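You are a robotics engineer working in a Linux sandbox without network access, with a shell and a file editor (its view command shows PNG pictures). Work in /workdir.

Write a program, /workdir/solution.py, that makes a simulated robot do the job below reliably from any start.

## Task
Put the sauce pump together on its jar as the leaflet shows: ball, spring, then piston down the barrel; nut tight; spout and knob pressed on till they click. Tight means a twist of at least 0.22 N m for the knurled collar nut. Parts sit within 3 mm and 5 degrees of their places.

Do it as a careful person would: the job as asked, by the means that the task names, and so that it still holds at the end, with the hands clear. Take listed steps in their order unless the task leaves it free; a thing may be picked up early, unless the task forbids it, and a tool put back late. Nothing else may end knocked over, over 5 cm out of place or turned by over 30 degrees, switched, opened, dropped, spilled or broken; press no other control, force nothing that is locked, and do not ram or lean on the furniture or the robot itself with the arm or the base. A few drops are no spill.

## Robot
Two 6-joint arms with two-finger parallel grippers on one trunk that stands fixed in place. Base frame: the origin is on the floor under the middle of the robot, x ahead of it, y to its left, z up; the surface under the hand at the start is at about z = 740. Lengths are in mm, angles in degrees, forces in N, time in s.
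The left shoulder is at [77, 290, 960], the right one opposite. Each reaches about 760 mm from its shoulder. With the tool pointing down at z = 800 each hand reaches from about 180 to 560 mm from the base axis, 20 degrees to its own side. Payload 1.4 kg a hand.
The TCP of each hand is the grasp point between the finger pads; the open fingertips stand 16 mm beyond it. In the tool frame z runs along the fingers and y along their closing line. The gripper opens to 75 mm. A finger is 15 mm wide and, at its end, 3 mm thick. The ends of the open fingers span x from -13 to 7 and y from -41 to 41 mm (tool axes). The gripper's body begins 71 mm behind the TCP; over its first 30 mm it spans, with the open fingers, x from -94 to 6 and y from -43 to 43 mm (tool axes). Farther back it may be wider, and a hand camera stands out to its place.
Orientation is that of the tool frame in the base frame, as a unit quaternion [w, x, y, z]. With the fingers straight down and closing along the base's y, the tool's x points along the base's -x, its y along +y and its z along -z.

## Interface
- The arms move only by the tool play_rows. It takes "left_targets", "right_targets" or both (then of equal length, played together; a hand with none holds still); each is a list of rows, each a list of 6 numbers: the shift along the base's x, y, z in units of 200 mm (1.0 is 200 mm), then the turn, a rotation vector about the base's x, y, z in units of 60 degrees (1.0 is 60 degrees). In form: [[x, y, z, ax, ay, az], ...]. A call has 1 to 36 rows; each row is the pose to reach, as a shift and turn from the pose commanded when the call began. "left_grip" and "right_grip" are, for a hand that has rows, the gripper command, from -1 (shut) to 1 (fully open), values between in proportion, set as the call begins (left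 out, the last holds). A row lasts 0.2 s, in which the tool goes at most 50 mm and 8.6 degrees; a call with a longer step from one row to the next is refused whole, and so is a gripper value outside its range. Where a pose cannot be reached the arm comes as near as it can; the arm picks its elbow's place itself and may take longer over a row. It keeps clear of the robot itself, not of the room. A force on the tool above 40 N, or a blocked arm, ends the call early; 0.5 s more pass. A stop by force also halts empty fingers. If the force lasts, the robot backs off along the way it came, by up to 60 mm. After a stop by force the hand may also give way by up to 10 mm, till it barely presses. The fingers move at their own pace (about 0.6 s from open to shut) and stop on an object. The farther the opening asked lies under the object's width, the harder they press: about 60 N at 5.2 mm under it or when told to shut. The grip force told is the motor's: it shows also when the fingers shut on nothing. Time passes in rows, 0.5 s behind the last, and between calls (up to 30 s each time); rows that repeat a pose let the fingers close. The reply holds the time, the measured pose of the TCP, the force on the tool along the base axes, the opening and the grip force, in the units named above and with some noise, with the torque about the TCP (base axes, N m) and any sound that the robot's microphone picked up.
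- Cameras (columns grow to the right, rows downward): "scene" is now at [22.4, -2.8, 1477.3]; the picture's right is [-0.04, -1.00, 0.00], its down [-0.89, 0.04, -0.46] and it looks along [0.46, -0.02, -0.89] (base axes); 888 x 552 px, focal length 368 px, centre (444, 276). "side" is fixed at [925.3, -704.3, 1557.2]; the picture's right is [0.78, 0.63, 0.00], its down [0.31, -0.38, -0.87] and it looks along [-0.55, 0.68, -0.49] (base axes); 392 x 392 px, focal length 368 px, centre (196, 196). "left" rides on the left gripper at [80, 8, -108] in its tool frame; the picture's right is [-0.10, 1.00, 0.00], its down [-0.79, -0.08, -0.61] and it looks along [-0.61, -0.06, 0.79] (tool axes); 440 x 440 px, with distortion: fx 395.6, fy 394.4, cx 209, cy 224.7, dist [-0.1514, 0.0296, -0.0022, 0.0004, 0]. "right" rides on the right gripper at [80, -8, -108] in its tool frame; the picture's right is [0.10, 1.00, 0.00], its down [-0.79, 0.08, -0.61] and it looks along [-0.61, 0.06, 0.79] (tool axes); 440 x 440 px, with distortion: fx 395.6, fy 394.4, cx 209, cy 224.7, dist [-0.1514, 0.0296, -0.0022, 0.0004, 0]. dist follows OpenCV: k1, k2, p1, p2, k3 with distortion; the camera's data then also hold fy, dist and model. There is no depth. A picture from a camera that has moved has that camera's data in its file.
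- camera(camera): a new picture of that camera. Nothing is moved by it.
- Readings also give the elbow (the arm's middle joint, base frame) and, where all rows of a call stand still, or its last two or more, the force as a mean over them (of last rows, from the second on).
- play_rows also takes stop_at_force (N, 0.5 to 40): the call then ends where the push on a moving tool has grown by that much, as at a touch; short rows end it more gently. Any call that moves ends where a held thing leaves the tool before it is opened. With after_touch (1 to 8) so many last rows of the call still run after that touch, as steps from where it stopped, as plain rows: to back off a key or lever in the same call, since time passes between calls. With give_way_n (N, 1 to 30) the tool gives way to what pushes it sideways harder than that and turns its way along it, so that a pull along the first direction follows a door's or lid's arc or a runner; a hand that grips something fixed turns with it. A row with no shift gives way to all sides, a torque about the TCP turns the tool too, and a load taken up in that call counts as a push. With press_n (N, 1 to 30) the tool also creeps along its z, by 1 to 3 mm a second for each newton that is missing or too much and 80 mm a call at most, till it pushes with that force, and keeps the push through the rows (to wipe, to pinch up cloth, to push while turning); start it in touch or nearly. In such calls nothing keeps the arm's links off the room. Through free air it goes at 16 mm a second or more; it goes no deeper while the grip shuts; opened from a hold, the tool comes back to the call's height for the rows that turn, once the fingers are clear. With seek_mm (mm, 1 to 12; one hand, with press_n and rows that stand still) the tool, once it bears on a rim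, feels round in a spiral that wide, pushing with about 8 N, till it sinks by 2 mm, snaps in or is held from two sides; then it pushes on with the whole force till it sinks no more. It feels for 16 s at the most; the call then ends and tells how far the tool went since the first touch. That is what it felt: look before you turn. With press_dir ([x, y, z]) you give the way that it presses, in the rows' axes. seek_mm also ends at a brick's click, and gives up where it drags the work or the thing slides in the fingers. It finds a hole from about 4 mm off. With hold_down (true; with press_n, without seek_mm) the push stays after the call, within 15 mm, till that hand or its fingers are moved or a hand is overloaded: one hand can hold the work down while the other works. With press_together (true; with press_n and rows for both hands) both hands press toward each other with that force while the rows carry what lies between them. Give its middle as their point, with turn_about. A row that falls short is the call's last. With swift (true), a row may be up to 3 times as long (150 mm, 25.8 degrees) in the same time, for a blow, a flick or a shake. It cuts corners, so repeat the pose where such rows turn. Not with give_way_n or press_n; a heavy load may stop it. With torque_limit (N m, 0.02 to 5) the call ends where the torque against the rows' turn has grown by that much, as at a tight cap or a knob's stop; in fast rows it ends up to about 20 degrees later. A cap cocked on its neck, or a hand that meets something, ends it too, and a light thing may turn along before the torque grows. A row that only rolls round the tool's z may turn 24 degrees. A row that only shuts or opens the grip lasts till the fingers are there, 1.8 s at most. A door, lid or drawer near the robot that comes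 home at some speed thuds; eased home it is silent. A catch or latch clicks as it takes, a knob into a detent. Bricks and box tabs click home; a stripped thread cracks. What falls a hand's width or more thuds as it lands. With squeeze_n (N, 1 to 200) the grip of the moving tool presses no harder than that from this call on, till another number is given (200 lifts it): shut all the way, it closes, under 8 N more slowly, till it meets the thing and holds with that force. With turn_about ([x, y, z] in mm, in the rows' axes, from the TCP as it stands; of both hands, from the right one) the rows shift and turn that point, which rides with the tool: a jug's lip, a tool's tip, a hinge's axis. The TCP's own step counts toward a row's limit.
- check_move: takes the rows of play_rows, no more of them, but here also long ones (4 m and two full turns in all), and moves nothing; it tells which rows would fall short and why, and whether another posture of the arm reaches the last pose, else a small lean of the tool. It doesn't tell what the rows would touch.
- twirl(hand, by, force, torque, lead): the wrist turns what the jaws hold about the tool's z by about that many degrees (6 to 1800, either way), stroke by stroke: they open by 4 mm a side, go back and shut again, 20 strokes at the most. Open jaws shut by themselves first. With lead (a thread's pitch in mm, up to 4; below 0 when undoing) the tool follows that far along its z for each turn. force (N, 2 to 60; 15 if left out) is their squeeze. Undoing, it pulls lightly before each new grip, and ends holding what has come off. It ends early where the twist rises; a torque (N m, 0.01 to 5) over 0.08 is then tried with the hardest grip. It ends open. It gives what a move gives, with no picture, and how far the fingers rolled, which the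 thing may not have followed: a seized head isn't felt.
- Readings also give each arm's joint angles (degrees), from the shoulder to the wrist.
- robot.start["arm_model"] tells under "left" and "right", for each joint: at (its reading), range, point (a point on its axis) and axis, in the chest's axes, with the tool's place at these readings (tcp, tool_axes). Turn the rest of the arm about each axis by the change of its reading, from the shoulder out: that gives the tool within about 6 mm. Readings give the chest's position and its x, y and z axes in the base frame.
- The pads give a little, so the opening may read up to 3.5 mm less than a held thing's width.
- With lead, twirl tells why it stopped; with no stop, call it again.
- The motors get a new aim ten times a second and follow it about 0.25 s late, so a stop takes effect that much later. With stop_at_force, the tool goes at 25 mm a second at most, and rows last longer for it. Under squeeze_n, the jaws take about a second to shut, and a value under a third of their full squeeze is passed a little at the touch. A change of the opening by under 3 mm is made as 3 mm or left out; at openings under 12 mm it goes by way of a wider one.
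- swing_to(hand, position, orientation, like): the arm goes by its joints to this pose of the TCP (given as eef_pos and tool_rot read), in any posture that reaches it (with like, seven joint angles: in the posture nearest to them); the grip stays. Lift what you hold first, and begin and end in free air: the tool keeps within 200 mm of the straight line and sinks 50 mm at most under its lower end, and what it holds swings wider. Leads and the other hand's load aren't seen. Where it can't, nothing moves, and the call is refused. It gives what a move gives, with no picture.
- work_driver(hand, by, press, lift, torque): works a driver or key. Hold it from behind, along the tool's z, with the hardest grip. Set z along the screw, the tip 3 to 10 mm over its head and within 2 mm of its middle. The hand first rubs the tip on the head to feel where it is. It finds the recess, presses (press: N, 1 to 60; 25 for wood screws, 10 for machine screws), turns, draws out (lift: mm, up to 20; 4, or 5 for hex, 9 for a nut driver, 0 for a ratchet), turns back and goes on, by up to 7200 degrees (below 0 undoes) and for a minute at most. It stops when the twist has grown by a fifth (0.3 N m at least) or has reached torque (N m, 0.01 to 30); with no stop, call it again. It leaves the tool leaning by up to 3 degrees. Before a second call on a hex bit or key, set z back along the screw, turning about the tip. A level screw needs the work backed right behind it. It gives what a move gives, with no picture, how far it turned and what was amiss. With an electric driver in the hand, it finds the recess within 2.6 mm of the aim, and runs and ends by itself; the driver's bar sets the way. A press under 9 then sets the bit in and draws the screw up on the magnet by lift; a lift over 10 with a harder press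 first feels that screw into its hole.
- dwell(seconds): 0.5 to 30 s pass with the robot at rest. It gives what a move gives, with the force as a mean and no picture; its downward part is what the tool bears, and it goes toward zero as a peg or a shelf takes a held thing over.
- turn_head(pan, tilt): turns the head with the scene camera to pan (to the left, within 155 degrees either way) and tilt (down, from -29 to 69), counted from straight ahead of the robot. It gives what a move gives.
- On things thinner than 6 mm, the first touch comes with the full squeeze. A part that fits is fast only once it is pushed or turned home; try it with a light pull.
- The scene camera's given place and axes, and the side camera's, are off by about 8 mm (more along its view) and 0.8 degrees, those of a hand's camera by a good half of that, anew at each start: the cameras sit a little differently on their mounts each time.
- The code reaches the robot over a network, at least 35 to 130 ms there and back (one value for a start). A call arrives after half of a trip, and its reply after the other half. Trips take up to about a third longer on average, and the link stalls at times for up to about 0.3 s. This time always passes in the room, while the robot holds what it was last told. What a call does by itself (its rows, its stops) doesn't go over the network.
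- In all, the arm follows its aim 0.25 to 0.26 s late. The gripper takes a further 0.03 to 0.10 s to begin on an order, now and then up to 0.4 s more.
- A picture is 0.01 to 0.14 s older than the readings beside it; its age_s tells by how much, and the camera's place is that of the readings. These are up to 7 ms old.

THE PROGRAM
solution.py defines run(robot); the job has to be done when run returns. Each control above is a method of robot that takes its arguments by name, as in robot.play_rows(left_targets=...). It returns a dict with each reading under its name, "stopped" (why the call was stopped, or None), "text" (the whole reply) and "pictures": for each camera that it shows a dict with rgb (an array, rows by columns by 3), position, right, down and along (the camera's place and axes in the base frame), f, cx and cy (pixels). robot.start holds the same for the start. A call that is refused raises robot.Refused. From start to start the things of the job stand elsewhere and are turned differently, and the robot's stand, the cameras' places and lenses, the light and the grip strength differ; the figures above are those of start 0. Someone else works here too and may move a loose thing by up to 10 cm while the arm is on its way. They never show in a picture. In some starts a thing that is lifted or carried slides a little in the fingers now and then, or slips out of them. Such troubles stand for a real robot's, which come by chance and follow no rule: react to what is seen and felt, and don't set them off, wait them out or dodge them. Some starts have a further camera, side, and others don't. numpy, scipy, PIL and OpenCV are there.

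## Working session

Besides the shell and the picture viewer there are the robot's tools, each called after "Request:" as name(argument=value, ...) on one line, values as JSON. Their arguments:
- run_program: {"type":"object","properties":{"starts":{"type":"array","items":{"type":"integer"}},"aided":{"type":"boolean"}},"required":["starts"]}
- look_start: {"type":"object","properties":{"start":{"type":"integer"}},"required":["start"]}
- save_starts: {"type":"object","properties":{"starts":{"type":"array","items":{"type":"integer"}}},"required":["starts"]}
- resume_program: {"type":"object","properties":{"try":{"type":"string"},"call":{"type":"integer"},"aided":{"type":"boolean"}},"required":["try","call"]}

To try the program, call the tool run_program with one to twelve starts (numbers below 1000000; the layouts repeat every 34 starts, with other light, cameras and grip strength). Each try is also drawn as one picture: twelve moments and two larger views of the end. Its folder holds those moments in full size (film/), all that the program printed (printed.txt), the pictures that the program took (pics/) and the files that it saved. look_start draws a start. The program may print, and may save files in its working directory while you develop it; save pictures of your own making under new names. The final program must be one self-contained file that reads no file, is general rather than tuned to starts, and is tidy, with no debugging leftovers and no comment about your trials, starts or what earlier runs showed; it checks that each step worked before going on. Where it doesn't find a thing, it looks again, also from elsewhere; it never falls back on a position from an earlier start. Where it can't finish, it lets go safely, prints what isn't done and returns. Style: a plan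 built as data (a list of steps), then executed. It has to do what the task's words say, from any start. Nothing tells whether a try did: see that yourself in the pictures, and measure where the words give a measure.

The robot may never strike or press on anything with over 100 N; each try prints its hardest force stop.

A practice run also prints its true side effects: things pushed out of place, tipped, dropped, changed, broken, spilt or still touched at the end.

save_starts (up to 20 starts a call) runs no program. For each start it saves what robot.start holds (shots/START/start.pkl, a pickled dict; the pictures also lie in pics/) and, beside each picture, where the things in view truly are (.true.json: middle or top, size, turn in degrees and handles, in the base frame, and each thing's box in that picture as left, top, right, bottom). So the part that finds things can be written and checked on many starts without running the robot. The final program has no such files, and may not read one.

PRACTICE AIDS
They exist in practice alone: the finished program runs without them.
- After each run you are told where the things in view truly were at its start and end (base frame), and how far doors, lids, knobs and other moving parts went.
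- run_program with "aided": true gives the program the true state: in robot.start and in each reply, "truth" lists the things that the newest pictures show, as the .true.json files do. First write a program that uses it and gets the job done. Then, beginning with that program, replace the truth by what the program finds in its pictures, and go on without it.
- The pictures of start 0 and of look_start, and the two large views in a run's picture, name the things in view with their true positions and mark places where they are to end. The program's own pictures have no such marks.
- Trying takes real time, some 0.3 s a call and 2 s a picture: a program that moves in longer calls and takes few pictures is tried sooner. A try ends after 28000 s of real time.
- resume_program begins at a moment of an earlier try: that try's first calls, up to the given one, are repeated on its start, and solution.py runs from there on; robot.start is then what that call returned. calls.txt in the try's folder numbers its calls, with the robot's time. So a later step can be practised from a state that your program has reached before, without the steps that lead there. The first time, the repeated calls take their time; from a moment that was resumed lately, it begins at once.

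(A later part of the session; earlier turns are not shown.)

```bash
cd /workdir && cat src/h_find.py src/h_scout.py
```

```text
# ---------------------------------------------------------------- searching

@dataclass(frozen=True)
class Looks:
    """What tells a thing in a picture: a colour, where on it that is, and how it may have tipped."""
    colour: str
    mark: tuple
    size: float
    least_colour: float = 0.4
    tilts: tuple = ()
    rare_tilts: tuple = ()


LOOKS = {
    "leaflet": Looks("white", (73, 0, 132), 240),
    "jar": Looks("black", (0, 0, 115), 100, 0.3),
    "lid": Looks("white", (0, 0, 12), 90, 0.4, (), (20, 165)),
    "nut": Looks("black", (0, 0, 20), 45, 0.4, (18,), (90, 180)),
    "bush": Looks("yellow", (0, 0, 12), 32, 0.4, (32,), (132, 180)),
    "knob": Looks("brown", (0, 0, 13), 28, 0.3, (27,), (90, 180)),
    "piston": Looks("blue", (0, 0, 8), 18, 0.2, (LYING["piston"],), (50, 72)),
    "barrel": Looks("white", (0, 0, 95), 40, 0.2, (LYING["barrel"],), (60, 180)),
    "spout": Looks("white", (0, 0, 20), 22, 0.4, (), (90,)),
    "spring": Looks("wire", (0, 0, 32), 24, 0.6, (LYING["spring"],)),
    "ball": Looks("mirror", (0, 0, 7.5), 13),
}
SQUAT = ("lid", "nut", "bush", "knob")  # these can stay leaning on the board's edge


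def attitudes(name, tilts):
    """Orientations to try for a thing at these tilts."""
    turns = SHAPES[name].turns
    for tilt in tilts:
        period = 360 / turns if turns else 0 if tilt % 180 == 0 else 180 if name == "spring" else 360
        for yaw in np.arange(0, period, 12 if SHAPES[name].size > 30 else 24) if period else [0.0]:
            for sense in (1, -1) if turns and tilt == 90 else (1,):
                yield about(2, yaw) @ about(0, sense * float(tilt))


class Finder:
    """Finds things that are not where they were believed to be, or not yet known."""

    def __init__(self, eyes):
        self.eyes, self.belief, self.space = eyes, eyes.belief, eyes.space

    def on_level(self, picture, uv, z):
        """Where the rays through pixels meet a level plane."""
        camera = self.belief.where(picture.camera)
        rays = picture.ray(np.asarray(uv, float)) @ camera[:3, :3].T
        return camera[:3, 3] + rays * ((z - camera[2, 3]) / np.minimum(rays[..., 2:], -0.05))

    def off_board(self, points):
        """How far points lie outside the board's outline; below 0 inside."""
        p = np.abs(carry(inverse(self.belief.where("board")), points)[..., :2])
        solid = SHAPES["board"].solids[0]
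        return norm(np.maximum(p - solid.core, 0)) + np.minimum((p - solid.core).max(-1), 0) - solid.corners[1, 0]

    def find_board(self, picture):
        green = cv2.morphologyEx(np.uint8(picture.colours["green"] > 0.5), cv2.MORPH_OPEN, disk(3))
        _, labels, stats, _ = cv2.connectedComponentsWithStats(cv2.dilate(green, disk(15)))
        if len(stats) < 2:
            return False
        v, u = np.nonzero(green * (labels == 1 + stats[1:, cv2.CC_STAT_AREA].argmax()))
        points = self.on_level(picture, np.c_[u, v], BOARD_Z)[:, :2].astype(np.float32)
        centre, sides, angle = cv2.minAreaRect(points)
        yaw = angle + 90 * (sides[0] > sides[1])
        best = (0, None)
        for turn in (0, 180):
            self.belief.put("board", pose(about(2, yaw + turn), [*centre, BOARD_Z]), spread_of(15, 0.1, 0.02, 2))
            for name, X in FIXTURES.items():
                self.belief.put(name, X, spread_of(0.2, 0.1, 0.05, 0.2), "board")
            whiteness = sum(View(picture, SHAPES[name], self.belief.relative(name, picture.camera)[0])
                            .scores(list(itertools.product(range(-6, 7, 2), repeat=2)))[1].max()
                            for name in ("ring", "peg", "tee"))
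            best = max(best, (whiteness, self.belief.value["board"]), key=lambda option: option[0])
        self.belief.value["board"] = best[1]
        if self.eyes.sees(self.eyes.track(picture, ["board", "ring", "tee", "peg"]), "board"):
            return True
        for name in ("board", *FIXTURES):
            self.belief.forget(name)
        return False

    def unexplained(self, picture, name):
        """The pixels that no other known thing covers."""
        into_camera, free = inverse(self.belief.where(picture.camera)), np.ones(picture.clear.shape, np.uint8)
        for other in self.space.things():
            if other not in (name, "board"):
                for rim in SHAPES[other].rims:
                    points = carry(into_camera @ self.belief.where(other), rim)
                    if points[:, 2].min() > 20:
                        hull = cv2.convexHull(np.rint(picture.project(points)).astype(np.int32))
                        cv2.polylines(cv2.fillConvexPoly(free, hull, 0), [hull], True, 0, 3)
        return free

    def seeds(self, picture, name, free, near):
        """Pixels at which the thing's colour gathers and nothing known explains it."""
        looks, into_camera = LOOKS[name], inverse(self.belief.where(picture.camera))
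        step = 2
        uv = np.stack(np.meshgrid(*[np.arange(0, n, step) for n in picture.size]), -1)
        ground = self.on_level(picture, uv, BOARD_Z + looks.mark[2] / 2)
        depths = carry(into_camera, ground)[..., 2]
        wanted = (self.off_board(ground) < (480 if name == "leaflet" else 200)) & (ground[..., 0] > 130)
        wanted &= picture.clear[::step, ::step] > depths
        if near is not None:
            wanted &= norm(ground[..., :2] - near[0][:2]) < near[1]
        if not wanted.any():
            return []
        depth = np.percentile(depths[wanted], 30)
        own = picture.wire(depth)[0] if looks.colour == "wire" else picture.colours[looks.colour]
        width = looks.size * picture.focal[0] / depth / step
        strength = (own * free)[::step, ::step].astype(np.float32)
        peaks = cv2.GaussianBlur(strength, (0, 0), 0.35 * width) - 0.9 * cv2.GaussianBlur(strength, (0, 0), width)
        ground_near = cv2.GaussianBlur(picture.ground[::step, ::step], (0, 0), width)
        peaks *= wanted * ramp(ground_near, 0.0, 0.5)
        found, least = [], max(0.015, 0.2 * peaks.max())
        while len(found) < 4 and peaks.max() > least:
            v, u = np.unravel_index(peaks.argmax(), peaks.shape)
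            found.append(np.array([u, v]) * step)
            cv2.circle(peaks, (int(u), int(v)), int(0.8 * width + 1), 0, -1)
        return found

    def resting(self, picture, name, R, uv):
        """The pose in which the thing, so turned, rests with its mark at the pixel."""
        mark, low = R @ LOOKS[name].mark, R @ SHAPES[name].lowest(R)
        for floor in (BOARD_Z, TABLE_Z):
            T = pose(R, self.on_level(picture, uv, floor + mark[2] - low[2]) - mark)
            under = T[:3, 3] + (R @ SHAPES[name].middle if tilt_of(T) % 180 < 1 else low)
            if self.off_board(under[None])[0] < 0:
                break
        return T

    def candidates(self, picture, name, seeds, tilts):
        """Poses (base frame) that explain the picture near the seeds, the likeliest first."""
        shape, into_camera, found = SHAPES[name], inverse(self.belief.where(picture.camera)), []
        for uv, R in itertools.product(seeds, attitudes(name, tilts)):
            view = View(picture, shape, into_camera @ self.resting(picture, name, R, uv))
            if len(view.rows) < 10:
                continue
            reach = max(0.45 * LOOKS[name].size, 0.3 * shape.size) * picture.focal[0] / view.depth
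            steps = np.unique(np.rint(np.linspace(-reach, reach, 17)))
            shifts = np.array(list(itertools.product(steps, steps)))
            edge, colour = view.scores(shifts)
            score = edge + 0.5 * colour
            found.append((score.max(), self.resting(picture, name, R, uv + shifts[score.argmax()])))
        return [T for _, T in sorted(found, key=lambda item: -item[0])]

    def doubtful(self, name, T):
        """Whether a thing at this pose may be leaning by more than one distant look tells."""
        if tilt_of(T) % 180 > 1:
            return True
        return name in SQUAT and -7 < self.off_board(T[None, :3, 3])[0] < SHAPES[name].solids[0].reach + 5

    def freedom(self, name, T):
        """How far from a first guess the thing may be."""
        slack = 3 + SHAPES[name].size / 25
        if not self.doubtful(name, T):
            spread = spread_of(slack, 0.1, 0.05, 6)
        elif name in LYING and abs(tilt_of(T) - LYING[name]) < 12:
            spread = spread_of(slack, 2.5, 3.5, 10)
        else:
            spread = spread_of(slack, 2.5, 10, 10)
        if not SHAPES[name].turns:
            keep = np.eye(6) - np.pad(0.95 * np.outer(T[:3, 2], T[:3, 2]), (3, 0))
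            spread = keep @ spread @ keep.T
        lever = moved_to(place_of(T, SHAPES[name].middle), T[:3, 3])
        return lever @ spread @ lever.T

    @staticmethod
    def stands_out(picture, shape, T, free):
        """What share of the unexplained pixels round a thing's outline show bare board or table."""
        inside = np.zeros(free.shape, np.uint8)
        for rim in shape.rims:
            cv2.fillConvexPoly(inside, cv2.convexHull(np.rint(picture.project(carry(T, rim))).astype(np.int32)), 1)
        around = (cv2.dilate(inside, disk(11)) > cv2.dilate(inside, disk(5))) & (free > 0) & (picture.clear > 9e3)
        return (picture.ground[around].sum() + 3) / (around.sum() + 5)

    def best_fit(self, picture, name, poses, free):
        """(worth, fit, pose tried) for the best of the first few poses."""
        best, others, shape = (0, None, None), self.eyes.hiders(name, picture.camera), SHAPES[name]
        into_camera = inverse(self.belief.where(picture.camera))
        axes = in_axes(into_camera[:3, :3])
        for T in poses[:5]:
            H = self.belief.jacobian(picture.camera, T[:3, 3])
            spread = axes @ (self.freedom(name, T) + H @ self.belief.P @ H.T) @ axes.T
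            spread += fit_noise(picture, shape, into_camera @ T)
            fit = fit_shape(picture, shape, into_camera @ T, spread, others)
            if fit and fit.share > 0.3 and fit.colour > LOOKS[name].least_colour:
                apart = 1.0 if name == "leaflet" else self.stands_out(picture, shape, fit.T, free)
                worth = (fit.matched + 0.25 * (fit.colour - 1) + 0.2 * min(fit.share - 0.7, 0)
                         + 0.6 * min(apart - 0.8, 0) - 0.002 * fit.surprise)
                best = max(best, (worth, fit, T), key=lambda option: option[0])
        return best

    def find(self, picture, name, near=None):
        """Searches a picture for a thing, if given near a (point, distance); tells whether it is there."""
        free = self.unexplained(picture, name)
        seeds = self.seeds(picture, name, free, near)
        worth, fit, T = 0.0, None, None
        for tilts, handicap in (((0,), 0.0), (LOOKS[name].tilts, 0.02), (LOOKS[name].rare_tilts, 0.08)):
            if tilts and worth < 0.9 - 1.5 * handicap:
                best = self.best_fit(picture, name, self.candidates(picture, name, seeds, tilts), free)
                if best[0] - handicap > worth:
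                    worth, fit, T = best[0] - handicap, *best[1:]
        note("find", name, len(seeds), fit and "%.2f: %.2f/%.2f/%.2f" % (worth, fit.matched, fit.colour, fit.share))
        if worth < 0.5:
            return False
        R = (self.belief.where(picture.camera) @ fit.T)[:3, :3]
        if not self.doubtful(name, T):
            R = turn_onto(R[:, 2], T[:3, 2]) @ R
        T = self.resting(picture, name, R, picture.project(place_of(fit.T, LOOKS[name].mark)))
        self.belief.put(name, T, self.freedom(name, T) + spread_of(8, 0, 0, 0))
        self.eyes.track(picture, [name])
        return True


# ---------------------------------------------------------------- making sure

PARTS = ("lid", "nut", "bush", "knob", "piston", "barrel", "spout", "spring", "ball")
HEAD_POSES = [(0, 62), (18, 54), (-18, 54), (0, 44)]
OVER_ALL = 885.0  # a tool at this height passes over any part that stands on the board
CONVINCING = {"ball": 0.55, "spring": 0.66}
LABEL = np.array(list(itertools.product([65], np.linspace(-32, 32, 12), np.linspace(48, 86, 8))))


class Scout:
    """Finds each thing and makes sure of it by a close look from another side."""

    def __init__(self, eyes):
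        self.eyes, self.finder = eyes, Finder(eyes)
        self.belief, self.space = eyes.belief, eyes.space
        self.found_from = {}  # for things not yet made sure of: the camera and its place
        self.label = 0.0      # evidence that the label is on the jar's +x side

    def middle(self, name):
        return place_of(self.belief.where(name), SHAPES[name].middle)

    def find(self, picture, name, near=None):
        found = self.finder.find(picture, name, near)
        if found:
            self.eyes.sure.discard(name)
            self.found_from[name] = picture.camera, self.belief.where(picture.camera)[:3, 3]
        return found

    def overview(self):
        for hand in BASES:
            self.space.park(hand)
        self.eyes.look("scene")
        return self.eyes.picture

    def look_at(self, point, near, far, radius, hands=None, **wishes):
        """A hand camera's picture of a point, or None if no hand gets to see it."""
        floor = 0.0 if self.eyes.sure.issuperset(PARTS) else OVER_ALL
        for hand in hands or sorted(BASES, key=lambda hand: norm(BASES[hand] - point)):
            if self.space.load(hand):
                continue
            self.space.park(OTHER[hand])
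            goals = self.eyes.viewpoints(hand, point, near, far, radius, floor=floor, **wishes)
            if self.space.travel_to_any(hand, goals):
                self.eyes.look(hand)
                for name in list(self.found_from):
                    self.check(self.eyes.picture, name)
                return self.eyes.picture
        return None

    def check(self, picture, name):
        """Makes sure of a thing if this picture bears out the one it was found in."""
        camera, place = self.found_from[name]
        T, middle, eye = self.belief.where(name), self.middle(name), self.belief.where(picture.camera)[:3, 3]
        doubtful = self.belief.holder[name] is None and self.finder.doubtful(name, T)
        if (doubtful and camera == "scene") or angle_between(eye - middle, place - middle) < 22:
            return
        if norm(eye - middle) > 420 or self.eyes.in_sight(picture, name) < 0.55:
            return
        if self.eyes.sees(self.eyes.track(picture, [name], CONVINCING.get(name, 0.7)), name):
            del self.found_from[name]
            self.eyes.sure.add(name)
            T = self.belief.where(name)
            if doubtful and tilt_of(T) < 4:
                floor = min(BOARD_Z, TABLE_Z, key=lambda z: abs(z - T[2, 3]))
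                residual = [floor - T[2, 3], *rotvec(turn_onto(T[:3, 2], UP))[:2]]
                self.belief.insist(self.belief.jacobian(name, T[:3, 3])[2:5], residual, [0.6, 1.0, 1.0])
            note("sure", name, self.middle(name), tilt_of(self.belief.where(name)))

    def confirm(self, name):
        """Looks at a thing from close by until two views agree; forgets it if they do not."""
        misses = 0
        for _ in range(5):
            if name in self.eyes.sure or misses == 2:
                break
            point = self.middle(name)
            picture = self.look_at(point, 240, 380, SHAPES[name].radius, pitch=45 + 15 * misses,
                                   apart=point - self.found_from[name][1])
            if picture is None:
                break
            if name not in self.eyes.sure and not self.find(picture, name, (point, 100)):
                self.found_from[name] = self.found_from[name][0], self.belief.where(picture.camera)[:3, 3]
                misses += 1
        if name not in self.eyes.sure:
            self.lose(name)
        return name in self.eyes.sure

    def lose(self, name):
        self.eyes.sure.discard(name)
        self.found_from.pop(name, None)
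        self.belief.forget(name)

    def search_pictures(self, last):
        """The overview, then close pictures: first of the last known place and of what is hidden."""
        overview = self.overview()
        yield overview
        grid = itertools.product((-175, 0, 175), np.linspace(-450, 450, 7), [10])
        spots = carry(self.belief.where("board"), list(grid))
        eye = self.belief.where("scene")[:3, 3]
        jar = self.middle("jar")
        behind_jar = eye + (jar + 45 * UP - eye) * (BOARD_Z - eye[2]) / (jar[2] + 45 - eye[2])
        spots = sorted(spots, key=lambda spot: spot[0] if last is None else norm(spot - last))
        first = [] if last is None else [np.r_[last[:2], BOARD_Z + 15]]
        for spot in first + [behind_jar + 25 * UP] + spots:
            picture = self.look_at(spot, 300, 440, 40, pitch=60, apart=spot - eye)
            if picture is not None:
                yield picture

    def locate(self, name, last=None):
        """Finds a thing anew."""
        if last is None and name in self.belief.value:
            last = self.middle(name)
        self.lose(name)
        for picture in self.search_pictures(last):
            if self.find(picture, name) and self.confirm(name):
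                return
        raise Failed(f"the {name} was not found")

    def recheck(self, name, hand):
        """Makes sure of a thing that a hand has just put down."""
        self.eyes.sure.discard(name)
        T = self.belief.where(name)
        self.belief.loosen(name, self.finder.freedom(name, T))
        self.found_from[name] = hand, self.middle(name) + 300 * UP
        if not self.confirm(name):
            self.locate(name, T[:3, 3])

    def review(self, names):
        """Finds again those of the loose things that the overview no longer shows in their places."""
        fits = self.eyes.look("scene")
        for name in names:
            gone = name in fits and fits[name].share > 0.6 and fits[name].matched < 0.42
            if name not in self.eyes.sure or (gone and name != "ball"):
                self.locate(name)

    def read_label(self, picture):
        T = self.belief.relative("jar", picture.camera)[0]
        dark = np.maximum(picture.colours["black"], picture.colours["brown"])
        for side in (1, -1):
            points = carry(T, LABEL * [side, 1, 1])
            facing = side * T[:3, 0] @ unit(-points.mean(0))
            uv = picture.project(points)
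            seen = picture.shows(uv, points[:, 2])
            for other, X in self.eyes.hiders("jar", picture.camera):
                seen &= ~other.hides(carry(inverse(X), points), inverse(X)[:3, 3], 2)
            if facing > 0.18 and seen.mean() > 0.4:
                u, v = np.rint(uv[seen]).astype(int).T
                self.label += side * facing * seen.mean() * (dark[v, u].mean() - picture.ground[v, u].mean())

    def find_label(self):
        """Turns the estimate of the jar so that its x axis points through the label."""
        for side, hand in itertools.product((1, -1), BASES):
            if abs(self.label) < 0.25:
                jar = self.belief.where("jar")
                point = place_of(jar, LABEL.mean(0) * [side, 1, 1])
                picture = self.look_at(point, 240, 400, 30, [hand], pitch=35, apart=jar[:3, 1])
                if picture is not None:
                    self.read_label(picture)
        note("label", self.label)
        if abs(self.label) < 0.1:
            raise Failed("the jar's label was not seen")
        if self.label < 0:
            self.belief.value["jar"] = self.belief.value["jar"] @ pose(about(2, 180.0))
            self.label = -self.label

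    def find_workplace(self):
        """The overview in which the board, the leaflet and the jar have been found."""
        for hand in BASES:
            self.space.park(hand)
        for pan, tilt in HEAD_POSES:
            self.eyes.turn_head(pan, tilt)
            self.eyes.look("scene")
            picture = self.eyes.picture
            if "board" not in self.eyes.sure and self.finder.find_board(picture):
                self.eyes.sure.update(("board", *FIXTURES))
            for name in ("leaflet", "jar"):
                if "board" in self.eyes.sure and name not in self.eyes.sure and self.finder.find(picture, name):
                    self.eyes.sure.add(name)
            if self.eyes.sure.issuperset(("leaflet", "jar")):
                break
        if "jar" not in self.eyes.sure:
            raise Failed("the jar on its board was not found")
        return picture

    def survey(self):
        """Finds everything; the first close looks also tell how the arms are bent."""
        picture = self.find_workplace()
        self.read_label(picture)
        for name in sorted(PARTS, key=lambda name: name not in KEPT):
            if name in KEPT:
                self.belief.put(name, KEPT[name][1], spread_of(0.3, 0.3, 1, 2), KEPT[name][0])
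                self.found_from[name] = "scene", self.belief.where("scene")[:3, 3]
            else:
                self.find(picture, name)
        for hand, landmark in (("left", "ring"), ("right", "stand")):
            for name, pitch in (("jar", 40), (landmark, 60)):
                picture = self.look_at(self.middle(name), 260, 400, SHAPES[name].radius, [hand], pitch=pitch)
                if picture is not None:
                    self.read_label(picture)
        self.find_label()
        for name in sorted(self.found_from, key=lambda name: self.middle(name)[1]):
            self.confirm(name)
        for name in PARTS:
            if name not in self.eyes.sure:
                self.locate(name)
```

```bash
cd /workdir && cat src/i_grasp.py src/j_hands.py
```

```text
# ---------------------------------------------------------------- grasps

@dataclass(frozen=True)
class Hold:
    """Where the pads may bear on a part (heights in its frame), and how hard."""
    width: float
    low: float
    high: float
    squeeze: float
    cost: float = 0.0

    @property
    def opening(self):
        return min(self.width + 22, OPEN)


HOLDS = {
    "lid": [Hold(42.6, 14, 32, 60)],
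    "barrel": [Hold(42, 100, 110, 45), Hold(32, 55, 85, 40, 2.0)],
    "ball": [Hold(15, 7.5, 7.5, 10)],
    "spring": [Hold(23, 42, 64, 18)],
    "piston": [Hold(12, 60, 84, 45)],
    "bush": [Hold(21, 12, 23, 40), Hold(41, 6.5, 11.2, 30, 1.0)],
    "nut": [Hold(55.8, 6, 31, 40)],
    "spout": [Hold(26, 10, 30, 60), Hold(9.6, 30.5, 39, 60, 0.8)],
    "knob": [Hold(35.8, 1, 14.5, 60)],
}
LEANS = (0, 10, 20, 28, 35, 42, 52, 64, 76, 88, -15, -30, -45, -58, -72, -88)
# The edges of a finger's pad in the tool frame: x * a + z * b stays under c.
PAD_EDGES = np.array([(0, 1, 16), (1, 0, 5.2), (-0.79, 0.61, 16.9), (0, -1, 14)])
SPINS = np.arange(0.0, 360, 12)
LONGEST_STROKE = 150.0
APPROACH = np.array([0.0, 12, 26, 40])


@dataclass(frozen=True)
class Grasp:
    hold: Hold
    T: np.ndarray  # the tool's pose in the part's frame
    cost: float
    hand: str = None


@dataclass(frozen=True)
class Seat:
    """Where a part is to be put, in the frame of its holder."""
    holder: str
    T: np.ndarray
    mouth: float = 0.0        # how far above its seat the part first meets it
    spins: tuple = None       # the turns about its axis that will do; None for any
    least_drop: float = 0.0   # how far above its seat the fingers have to let go
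    guide: str = None         # the thing whose tip it meets first, if that is not its holder
    facing: str = None        # the thing whose x axis it has to point along


@functools.lru_cache(None)
def grasps(name):
    """For each lean of the tool some grasps, from shallow to firm, cheapest first."""
    found = []
    spots = np.array(list(itertools.product(np.arange(-12, 6.0), [0], np.arange(-2, 24.0))))
    for hold, lean in itertools.product(HOLDS[name], LEANS):
        R, length = about(1, -float(lean)) @ DOWN, max(hold.high - hold.low, 8)
        T = pose(R, (hold.low + hold.high) / 2 * UP - spots @ R.T)
        on_pad = carry(inverse(T), np.outer(np.linspace(hold.low, hold.high, 25), UP))
        inside = np.min(PAD_EDGES[:, 2] - on_pad[..., ::2] @ PAD_EDGES[:, :2].T, -1)
        firmness = ramp(inside, 0.5, 4.5).mean(1) * length
        lowest = carry(T, [(5.2, 0, 16), (-9, 0, 16)])[..., 2].min(1)
        order = np.argsort(-lowest - 0.3 * firmness)
        chosen = {order[np.argmax(firmness[order] >= level)] for level in (3.5, 5, 7, 10, 14)}
        for i in chosen:
            own = cloud_clearance(gripper_clouds(hold.width + 4), T[i:i + 1], [(SHAPES[name], pose(), 0.0)])
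            if firmness[i] >= 3.5 and own[0] > 1.4:
                cost = hold.cost + (lean / 35) ** 2 + 0.5 * (lean < 0) + 11 / firmness[i] - 11 / min(length, 14)
                found.append(Grasp(hold, T[i], cost))
    return sorted(found, key=lambda grasp: grasp.cost)


def spun(T, spins, G):
    return T @ pose(about(2, np.asarray(spins, float))) @ G


class Planner:
    """Chooses the hand and the grasp with which a part can be both taken and put."""

    def __init__(self, space):
        self.space, self.belief = space, space.belief

    def seat_pose(self, seat):
        T = self.belief.frame(seat.holder) @ seat.T
        if seat.facing:
            T = T @ pose(about(2, heading(self.belief.where(seat.facing)[:3, 0] @ T[:3, :3])))
        return T

    def reach_cost(self, hand, tools, heights):
        """Grows as the joints near their ends and as the wrist twists."""
        motors, rooms = zip(*[self.belief.motors_for(hand, shifted(tools, h * UP)) for h in heights])
        room = np.min(rooms, 0)
        twist = np.abs(motors[0][:, 4:]) @ [1 / 120, 1 / 300]
        return np.where(room > 2, np.maximum(14 - room, 0) ** 2 / 70 + twist, np.inf)

    def clearances(self, hand, tools, heights, gap, obstacles):
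        clouds = gripper_clouds(gap)
        return np.min([self.space.clearance(hand, self.belief.motors_for(hand, shifted(tools, h * UP))[0],
                                            clouds, obstacles) for h in heights], 0)

    def pick_costs(self, name, T, hand, hold, tools):
        cost, own = self.reach_cost(hand, tools, APPROACH[[0, -1]]), [(SHAPES[name], T, 0.0)]
        some = np.flatnonzero(cost < np.inf)
        if len(some) and SHAPES[name].turns:
            cost[some[cloud_clearance(gripper_clouds(hold.width + 4), tools[some], own) < 1.3]] = np.inf
            some = np.flatnonzero(cost < np.inf)
        if len(some):
            gaps = self.clearances(hand, tools[some], APPROACH[:3], hold.opening,
                                   self.space.obstacles(without=(name,)) + own)
            cost[some] += np.where(gaps > 1.2, np.maximum(5 - gaps, 0) ** 2 / 12, np.inf)
        return cost

    def put_costs(self, name, hand, hold, tools, seat):
        """Costs, and the heights above the seat at which the fingers have to let go."""
        cost = self.reach_cost(hand, tools, (seat.least_drop, seat.mouth + 14))
        obstacles = self.space.obstacles(without=(name,))
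        drops = np.full(len(tools), np.inf)
        for drop in seat.least_drop + np.array([0.0, 1.5, 3, 5, 8, 12]):
            some = np.flatnonzero((cost < np.inf) & (drops == np.inf))
            for spare in (0, 12):
                if len(some):
                    some = some[self.clearances(hand, tools[some], [drop], hold.width + spare, obstacles) > 1]
            drops[some] = drop
        return cost + (drops - seat.least_drop) / 3, drops

    def best_put(self, name, grasp, seat):
        """(cost, turn about the seat's axis, height at which to let go) for a grasp."""
        spins = SPINS if seat.spins is None else np.array(seat.spins, float)
        tools = spun(self.seat_pose(seat), spins, grasp.T)
        cost, drops = self.put_costs(name, grasp.hand, grasp.hold, tools, seat)
        return cost.min(), spins[cost.argmin()], drops[cost.argmin()]

    def best_turn(self, name, T, grasp, seat, limit):
        """The grasp turned about the part's axis in the best way, if that costs less than limit."""
        hand, hold = grasp.hand, grasp.hold
        spins = SPINS + (heading(T[2, :3]) if tilt_of(T) > 8 else 0.0)
        spins = spins[grasp.cost + self.reach_cost(hand, spun(T, spins, grasp.T), APPROACH[[0, -1]]) < limit]
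        if len(spins) == 0:
            return None
        if seat.spins is None:
            cost = np.full(len(spins), grasp.cost + self.best_put(name, grasp, seat)[0])
        else:
            tools = [spun(self.seat_pose(seat), spins + spin, grasp.T) for spin in seat.spins]
            cost = grasp.cost + np.min([self.put_costs(name, hand, hold, t, seat)[0] for t in tools], 0)
        spins, cost = spins[cost < limit], cost[cost < limit]
        if len(spins) == 0:
            return None
        cost = cost + self.pick_costs(name, T, hand, hold, spun(T, spins, grasp.T))
        best = cost.argmin()
        return Grasp(hold, spun(pose(), spins[best], grasp.T), cost[best], hand) if cost[best] < limit else None

    def choose(self, name, T, seat, limit=16.0):
        """The best grasp for taking a part from the pose T to a seat, or None."""
        best = None
        for grasp, hand in itertools.product(grasps(name), BASES):
            if grasp.cost + 0.2 >= limit:
                break
            turned = self.best_turn(name, T, replace(grasp, hand=hand), seat, limit)
            if turned:
                best, limit = turned, turned.cost
        return best

    def free_spots(self, name, count):
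        """Places on the board with room round them, best those that suit the arms at both ends."""
        grid = itertools.product(np.arange(-120, 121, 20), np.arange(-380, 381, 20), [0])
        spots = carry(self.belief.where("board"), list(grid))
        room = np.min([shape.distance(carry(inverse(X), spots + z * UP))
                       for shape, X, _ in self.space.obstacles(without=(name, "board"))[1:] for z in (10, 60)], 0)
        room = np.minimum(room, spots[:, 0] - 190) - SHAPES[name].radius
        ends = [self.belief.where(thing)[:3, 3] for thing in (name, "jar")]
        bases = [min(BASES.values(), key=lambda base: norm(base - end)) for end in ends]
        cost = sum(np.square((norm((spots - base)[:, :2]) - 370) / 70) for base in bases)
        cost = np.where(room > 12, cost + np.square(np.maximum(75 - room, 0) / 25), np.inf)
        chosen = []
        while len(chosen) < count and cost.min() < np.inf:
            chosen.append(spots[cost.argmin()])
            cost[norm(spots - chosen[-1]) < 70] = np.inf
        return chosen

    def stopovers(self, name):
        """Poses in which a part may be set down on its way: upright first, then as it lies."""
        T, spots = self.belief.where(name), self.free_spots(name, 4)
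        for spot in spots:
            for yaw in np.arange(0.0, 360 / SHAPES[name].turns, 60) if SHAPES[name].turns else [0.0]:
                yield Seat(None, pose(about(2, yaw), spot), spins=(0,) if SHAPES[name].turns else None)
        if name in LYING and tilt_of(T) > 60:
            for spot, yaw in itertools.product(spots[:2], np.arange(0.0, 360, 45)):
                R = about(2, yaw) @ about(1, LYING[name])
                low = SHAPES[name].lowest(R) @ R[2]
                middle = R @ SHAPES[name].middle
                yield Seat(None, pose(R, spot - [middle[0], middle[1], low - 0.3]))

    def next_move(self, name, seat):
        """(grasp, seat) for a part's next move: to its seat if that goes well, else to a stopover."""
        T = self.belief.where(name)
        direct = self.choose(name, T, seat)
        best, limit = (direct, seat), direct.cost - 2.5 if direct else 24.0
        for stop in self.stopovers(name) if limit > 3 and name != "ball" else ():
            first = self.choose(name, T, stop, limit - 1)
            second = first and self.choose(name, stop.T, seat, limit - first.cost)
            if second:
                best, limit = (first, stop), first.cost + second.cost - 1
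                if second.cost < 4.5:
                    break
        if best[0] is None:
            raise Failed(f"no grasp takes the {name} to its place")
        return best

    def next_stop(self, name, grasp, seat, planned):
        """For a part that is held: where it was to go if it can be put there, else a stopover."""
        held = replace(grasp, T=inverse(self.belief.value[name]))
        if planned and self.best_put(name, held, planned)[0] < np.inf:
            return planned
        stops = [stop for stop in self.stopovers(name) if self.best_put(name, held, stop)[0] < np.inf]
        if not stops:
            raise Failed(f"the {name} cannot be put down as it is held")
        return next((stop for stop in stops[:6] if seat and self.choose(name, stop.T, seat)), stops[0])

    def strokes(self, name, sinks):
        """(grasp, turns about its axis) with the longest way through which a hand can turn a part."""
        T, step = pose(p=self.belief.where(name)[:3, 3]), 6.0
        spins, best = np.arange(0, 360, step), (0, None, None)
        obstacles = self.space.obstacles(without=(name,))
        for grasp, hand in itertools.product(grasps(name), BASES):
            if LONGEST_STROKE - 25 * grasp.cost <= best[0]:
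                break
            tools = spun(T, spins, grasp.T)
            free = self.reach_cost(hand, tools, (-sinks, 0, 20)) < 2.2
            if free.any():
                free[free] = self.clearances(hand, tools[free], (-sinks, 0), OPEN, obstacles) > 1.5
            for run in np.split(np.arange(2 * len(spins)), np.flatnonzero(~np.tile(free, 2))):
                spare = max(0, len(run) - 2 - int(LONGEST_STROKE / step)) // 2
                run = run[1 + spare:len(run) - spare]
                worth = step * (len(run) - 1) - 25 * grasp.cost
                if len(run) > 5 and (best[1] is None or worth > best[0]):
                    best = worth, replace(grasp, hand=hand), step * run[::-1]
        if best[1] is None:
            raise Failed(f"no hand can turn the {name}")
        return best[1:]


# ---------------------------------------------------------------- handling

HIDDEN = ("ball", "spring")  # these cannot be seen once they are in place
PRESS_FORCES = (6, 10, 14, 18, 23, 28, 34)


class Hands:
    """Takes parts, and keeps track of the one that is held."""

    def __init__(self, robot):
        self.rig = Rig(robot)
        self.belief, self.space = self.rig.belief, Space(self.rig)
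        self.eyes, self.planner = Eyes(self.rig, self.space), Planner(self.space)
        self.scout = Scout(self.eyes)
        self.held, self.grasp = None, None
        self.missed = {}  # where a part was believed to be when the hand's camera did not show it

    def watch(self, hand, point, tools):
        """Brings the other hand to where it sees the point while this one works; lists the cameras."""
        other = OTHER[hand]
        postures = list(self.belief.motors_for(hand, np.array(tools))[0])
        sight = tools[0][:3, :3] @ self.belief.value[hand][:3, 2]
        goals = self.eyes.viewpoints(other, point, 170, 330, 40, postures, apart=sight, pitch=32)
        return [hand, other] if self.space.travel_to_any(other, goals) else [hand]

    def grips(self, hand, hold):
        return -4.5 < self.rig.gap(hand) - hold.width < 3.5

    def check_still_there(self, name, hand):
        """Fails if the hand's camera should show the part and does not, unless that was so before."""
        fits, place = self.eyes.look(hand), self.scout.middle(name)
        if name in fits and not fits[name].accepted and norm(place - self.missed.get(name, 0)) > 4:
            self.missed[name] = place
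            self.eyes.sure.discard(name)
            raise Failed(f"the {name} is not where it was")

    def pick(self, name, grasp, lift):
        rig, belief, hand, hold = self.rig, self.belief, grasp.hand, grasp.hold

        def tool_at(height):
            return shifted(belief.where(name) @ grasp.T, height * UP)

        self.space.reach(hand, [tool_at(APPROACH[-1]), tool_at(0)])
        rig.set_gap(hand, hold.opening, 200)
        belief.loosen(name, spread_of(0.8, 0, 0, 1.0 if SHAPES[name].turns else 0))
        self.check_still_there(name, hand)
        rig.go(hand, rig.line(hand, tool_at(16)), 20)
        self.check_still_there(name, hand)
        rig.settle(hand, tool_at(0), 0.8)
        note("at grasp", name, difference(belief.tool(hand), tool_at(0)))
        rig.set_gap(hand, 0, hold.squeeze)
        note("gap", rig.gap(hand), rig.squeeze(hand))
        if not self.grips(hand, hold):
            self.eyes.sure.discard(name)
            raise Failed(f"the fingers did not close on the {name}")
        tool, middle = belief.tool(hand), (hold.low + hold.high) / 2 * UP
        T = inverse(tool) @ belief.where(name)
        R = turn_onto(T[:3, 2], unit(T[:3, 2] * [1, 0, 1])) @ T[:3, :3]
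        belief.put(name, pose(R, place_of(T, middle) * [1, 0, 1] - R @ middle),
                   np.diag(np.square([0.5, 0.2, 0.5, 0.5, 0.5, 0.5])), hand)
        self.held, self.grasp = name, grasp
        rig.rise(hand, lift)
        self.look_at_load([hand], 1.5)

    def loosen_grip(self, amount):
        """Allows for the held part having slid and swung between the pads."""
        T, hold = self.belief.value[self.held], self.grasp.hold
        lever = moved_to(place_of(T, (hold.low + hold.high) / 2 * UP), T[:3, 3])
        slide = lever @ np.diag(np.square([1.0, 0.08, 1.0, 0.2, 2.2, 0.2])) @ lever.T
        spin = np.r_[0, 0, 0, T[:3, 2]] * (1.2 if SHAPES[self.held].turns else 0.1)
        self.belief.loosen(self.held, amount ** 2 * (slide + np.outer(spin, spin)))

    def look_at_load(self, cameras, slack):
        """Measures how the part sits in the hand, searching wider if it has slid."""
        name = self.held
        if not self.grips(self.grasp.hand, self.grasp.hold):
            raise Failed(f"the {name} has slipped out")
        self.loosen_grip(slack)
        widened = name in HIDDEN
        for camera in cameras:
            self.eyes.look(camera, without=name)
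            fits = self.eyes.track(self.eyes.picture, [name], 0.55 if widened else 0.68)
            if name in fits and not fits[name].accepted and not widened:
                self.loosen_grip(5)
                self.eyes.track(self.eyes.picture, [name])
                widened = True
        note("in hand", difference(self.belief.value[name], inverse(self.grasp.T)), self.rig.gap(self.grasp.hand))

    def let_go(self, hand, gap, holder=None):
        """Opens the fingers; a part that they held is taken to stay about where it is."""
        name, self.held = self.held, None
        self.belief.place(name, self.belief.where(name), spread_of(1, 2.5, 1.5, 1.5), like=name, holder=holder)
        self.rig.set_gap(hand, gap, 200)

    def free_hands(self):
        """After a mishap: an empty hand opens, and both go up into free air."""
        if self.held and not self.grips(self.grasp.hand, self.grasp.hold):
            name = self.held
            self.let_go(self.grasp.hand, OPEN if self.rig.gap(self.grasp.hand) > 40 else 50)
            self.eyes.sure.discard(name)
        for hand in BASES:
            if not self.space.load(hand) and self.rig.squeeze(hand) > 1:
                self.rig.set_gap(hand, min(max(self.rig.gap(hand) + 14, 30), OPEN), 200)
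            for _ in range(4):
                clouds = gripper_clouds(self.rig.gap(hand)) + self.space.load(hand)
                if self.space.clearance(hand, self.belief.links[hand][None], clouds, self.space.obstacles(hand)) > 10:
                    break
                self.rig.rise(hand, 30)


class Fitting:
    """The held part on its way into a seat."""

    def __init__(self, hands, seat):
        self.hands, self.seat = hands, seat
        self.rig, self.belief, self.planner = hands.rig, hands.belief, hands.planner
        self.name, self.hand, self.hold = hands.held, hands.grasp.hand, hands.grasp.hold
        held = replace(hands.grasp, T=inverse(self.belief.value[self.name]))
        _, self.spin, self.drop = self.planner.best_put(self.name, held, seat)
        self.cameras = [self.hand]

    def tool_at(self, height):
        """The tool's pose that holds the part so high over its seat."""
        seat = self.seat
        T = self.planner.seat_pose(seat) @ pose(p=height * UP)
        if seat.guide:
            tip = place_of(self.belief.where(seat.guide), SHAPES[seat.guide].points[:, 2].max() * UP)
            aside = place_of(inverse(T), tip) * [1, 1, 0]
            T = T @ pose(p=aside * ramp(height, 0.1 * seat.mouth, 0.8 * seat.mouth))
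        return spun(T, self.spin, inverse(self.belief.value[self.name]))

    def in_seat(self):
        """The part's pose as seen from its seat."""
        return inverse(self.planner.seat_pose(self.seat)) @ self.belief.where(self.name)

    def height(self):
        return self.in_seat()[2, 3]

    def off(self):
        X = self.in_seat()
        return np.r_[X[:3, 3], X[:2, 2] / RAD, heading(X[:3, 0])]

    def motors_at(self, height):
        return self.belief.motors_for(self.hand, self.tool_at(height))[0]

    def shoulder_stroke(self, depth):
        """The turn of the shoulder that lowers the part by depth; the other joints stay stuck."""
        reach = norm((self.planner.seat_pose(self.seat)[:3, 3] - BASES[self.hand])[:2]) - SHOULDER[0]
        return np.array([0, depth / reach / RAD, 0, 0, 0, 0])

    def approach(self):
        mouth = self.seat.mouth
        over = mouth + (28 if self.belief.motors_for(self.hand, self.tool_at(mouth + 28))[1] > 3 else 14)
        self.hands.space.reach(self.hand, [self.tool_at(over), self.tool_at(self.drop)])
        if self.seat.holder:
            point = place_of(self.planner.seat_pose(self.seat), (mouth + 8) * UP)
            self.cameras = self.hands.watch(self.hand, point, [self.tool_at(over), self.tool_at(self.drop)])
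        self.hands.look_at_load(self.cameras, 2.0)

    def align(self):
        """Brings the part, by eye, to just over the mouth."""
        belief, hand = self.belief, self.hand
        for rounds in range(4):
            aim = belief.arm_at(hand, self.motors_at(self.seat.mouth) - self.shoulder_stroke(5))[2]
            miss = difference(belief.where(self.name), aim @ belief.value[self.name])
            note("miss", miss)
            if rounds and norm(miss[:2]) < 0.55 + 0.2 * rounds and abs(miss[2]) < 2 and norm(miss[3:]) < 2.5:
                return
            self.rig.settle(hand, aim, 0.5, belief.value[self.name][:3, 3])
            self.hands.look_at_load(self.cameras, 0.5)

    def sinks_to(self, height, wiggles):
        """Whether the part gets down to this height, if need be with wiggling under a light push."""
        for size in wiggles:
            if self.height() > height:
                point = self.belief.where(self.name)[:3, 3]
                motors = self.rig.pushing(self.hand, self.rig.commanded(self.hand), point, 1.0)
                self.rig.play(self.hand, self.rig.shake(motors, size))
                note("wiggle", self.off(), self.rig.force(self.hand))
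        return self.height() <= height

    def enter(self):
        """Lowers the part through the mouth; tells whether it went in."""
        way = self.seat.mouth - self.drop
        aim, stroke = self.rig.commanded(self.hand), self.shoulder_stroke(5 + min(way + 3, 11))
        self.rig.play(self.hand, [aim + share * stroke for share in (0.2, 0.4, 0.6, 0.8, 1, 1)])
        note("entry", self.off(), self.rig.force(self.hand), "drop", self.drop)
        return self.sinks_to(self.seat.mouth - min(3.0, way - 3), (0.5, 0.9))

    def lower(self, spare):
        """Goes on down to where the fingers let go; tells whether the part gets there."""
        if self.height() > self.drop + 1:
            self.rig.go(self.hand, self.rig.line(self.hand, self.tool_at(self.drop - 2)), 8)
            note("down", self.off(), self.rig.force(self.hand))
        return self.sinks_to(self.drop + spare, (0.4, 0.7, 0.9))

    def insert(self, spare=2.5):
        self.approach()
        for _ in range(3):
            self.align()
            if self.enter() and self.lower(spare):
                return
            self.rig.go(self.hand, self.rig.line(self.hand, self.tool_at(self.seat.mouth + 14)), 10)
            self.belief.loosen(self.seat.guide or self.seat.holder, spread_of(1.2, 0.3, 0.5, 0.3))
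            self.hands.look_at_load(self.cameras, 3.0)
        raise Failed(f"the {self.name} did not go into its place")

    def press_till_click(self, heard_before):
        """Presses the part down harder and harder; tells whether it has clicked home."""
        rig, hand = self.rig, self.hand
        rest, point = self.motors_at(self.height()), self.belief.where(self.name)[:3, 3] + 12 * UP

        def clicked():
            return any("snap" in sound or "click" in sound for sound in rig.sounds[heard_before:])

        for force in PRESS_FORCES:
            if not clicked():
                rig.go(hand, [rig.pushing(hand, rest, point, force)], 10, hold=2)
                note("press", force, self.off(), rig.force(hand))
        rig.go(hand, [self.motors_at(0.5) if clicked() else rest], 10, hold=2)
        note("pressed", self.off(), rig.force(hand))
        return clicked()

    def set_down(self):
        """Stands or lays the part on the board."""
        self.approach()
        self.rig.settle(self.hand, self.tool_at(self.drop + 5), 1.0)
        self.hands.look_at_load(self.cameras, 0.5)
        self.rig.go(self.hand, self.rig.line(self.hand, self.tool_at(self.drop - 2)), 4)
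        note("set down", self.off(), self.rig.force(self.hand))
        self.sinks_to(self.drop + 2, (0.3,))

    def release(self):
        """Lets go and draws back; the part is expected in its seat."""
        seat, belief = self.seat, self.belief
        X = pose(about(2, heading(self.in_seat()[:3, 0])))
        self.hands.let_go(self.hand, min(self.hold.width + 13, OPEN))
        belief.place(self.name, self.planner.seat_pose(seat) @ X, spread_of(1, 2, 1.2, 2), seat.holder, seat.holder)
        self.rig.rise(self.hand, 24)

    def verify(self):
        """Fails unless a camera shows the part in its seat."""
        name, eyes, scout = self.name, self.hands.eyes, self.hands.scout
        seen = [eyes.sees(eyes.look(camera), name) for camera in self.cameras]
        for pitch in (35, 50):
            if not any(seen):
                self.belief.loosen(name, spread_of(2, 5, 5, 4))
                eyes.sure.discard(name)
                picture = scout.look_at(scout.middle(name), 190, 330, 40, pitch=pitch,
                                        apart=self.belief.where(eyes.picture.camera)[:3, 2])
                seen.append(picture is not None and eyes.sees(eyes.track(picture, [name], 0.62), name))
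        if not any(seen):
            raise Failed(f"the {name} is not to be seen in its place")
        eyes.sure.add(name)
        X = self.in_seat()
        note("seated", name, self.off())
        if norm(X[:2, 3]) > 3 or abs(X[2, 3]) > 2.8 or tilt_of(X) > 5:
            raise Failed(f"the {name} does not sit in its place")
        H = self.belief.relative(name, self.seat.holder)[1][:5]
        self.belief.insist(H, np.r_[-X[:3, 3], rotvec(turn_onto(X[:3, 2], UP))[:2]], [0.5, 0.5, 0.6, 0.8, 0.8])
```

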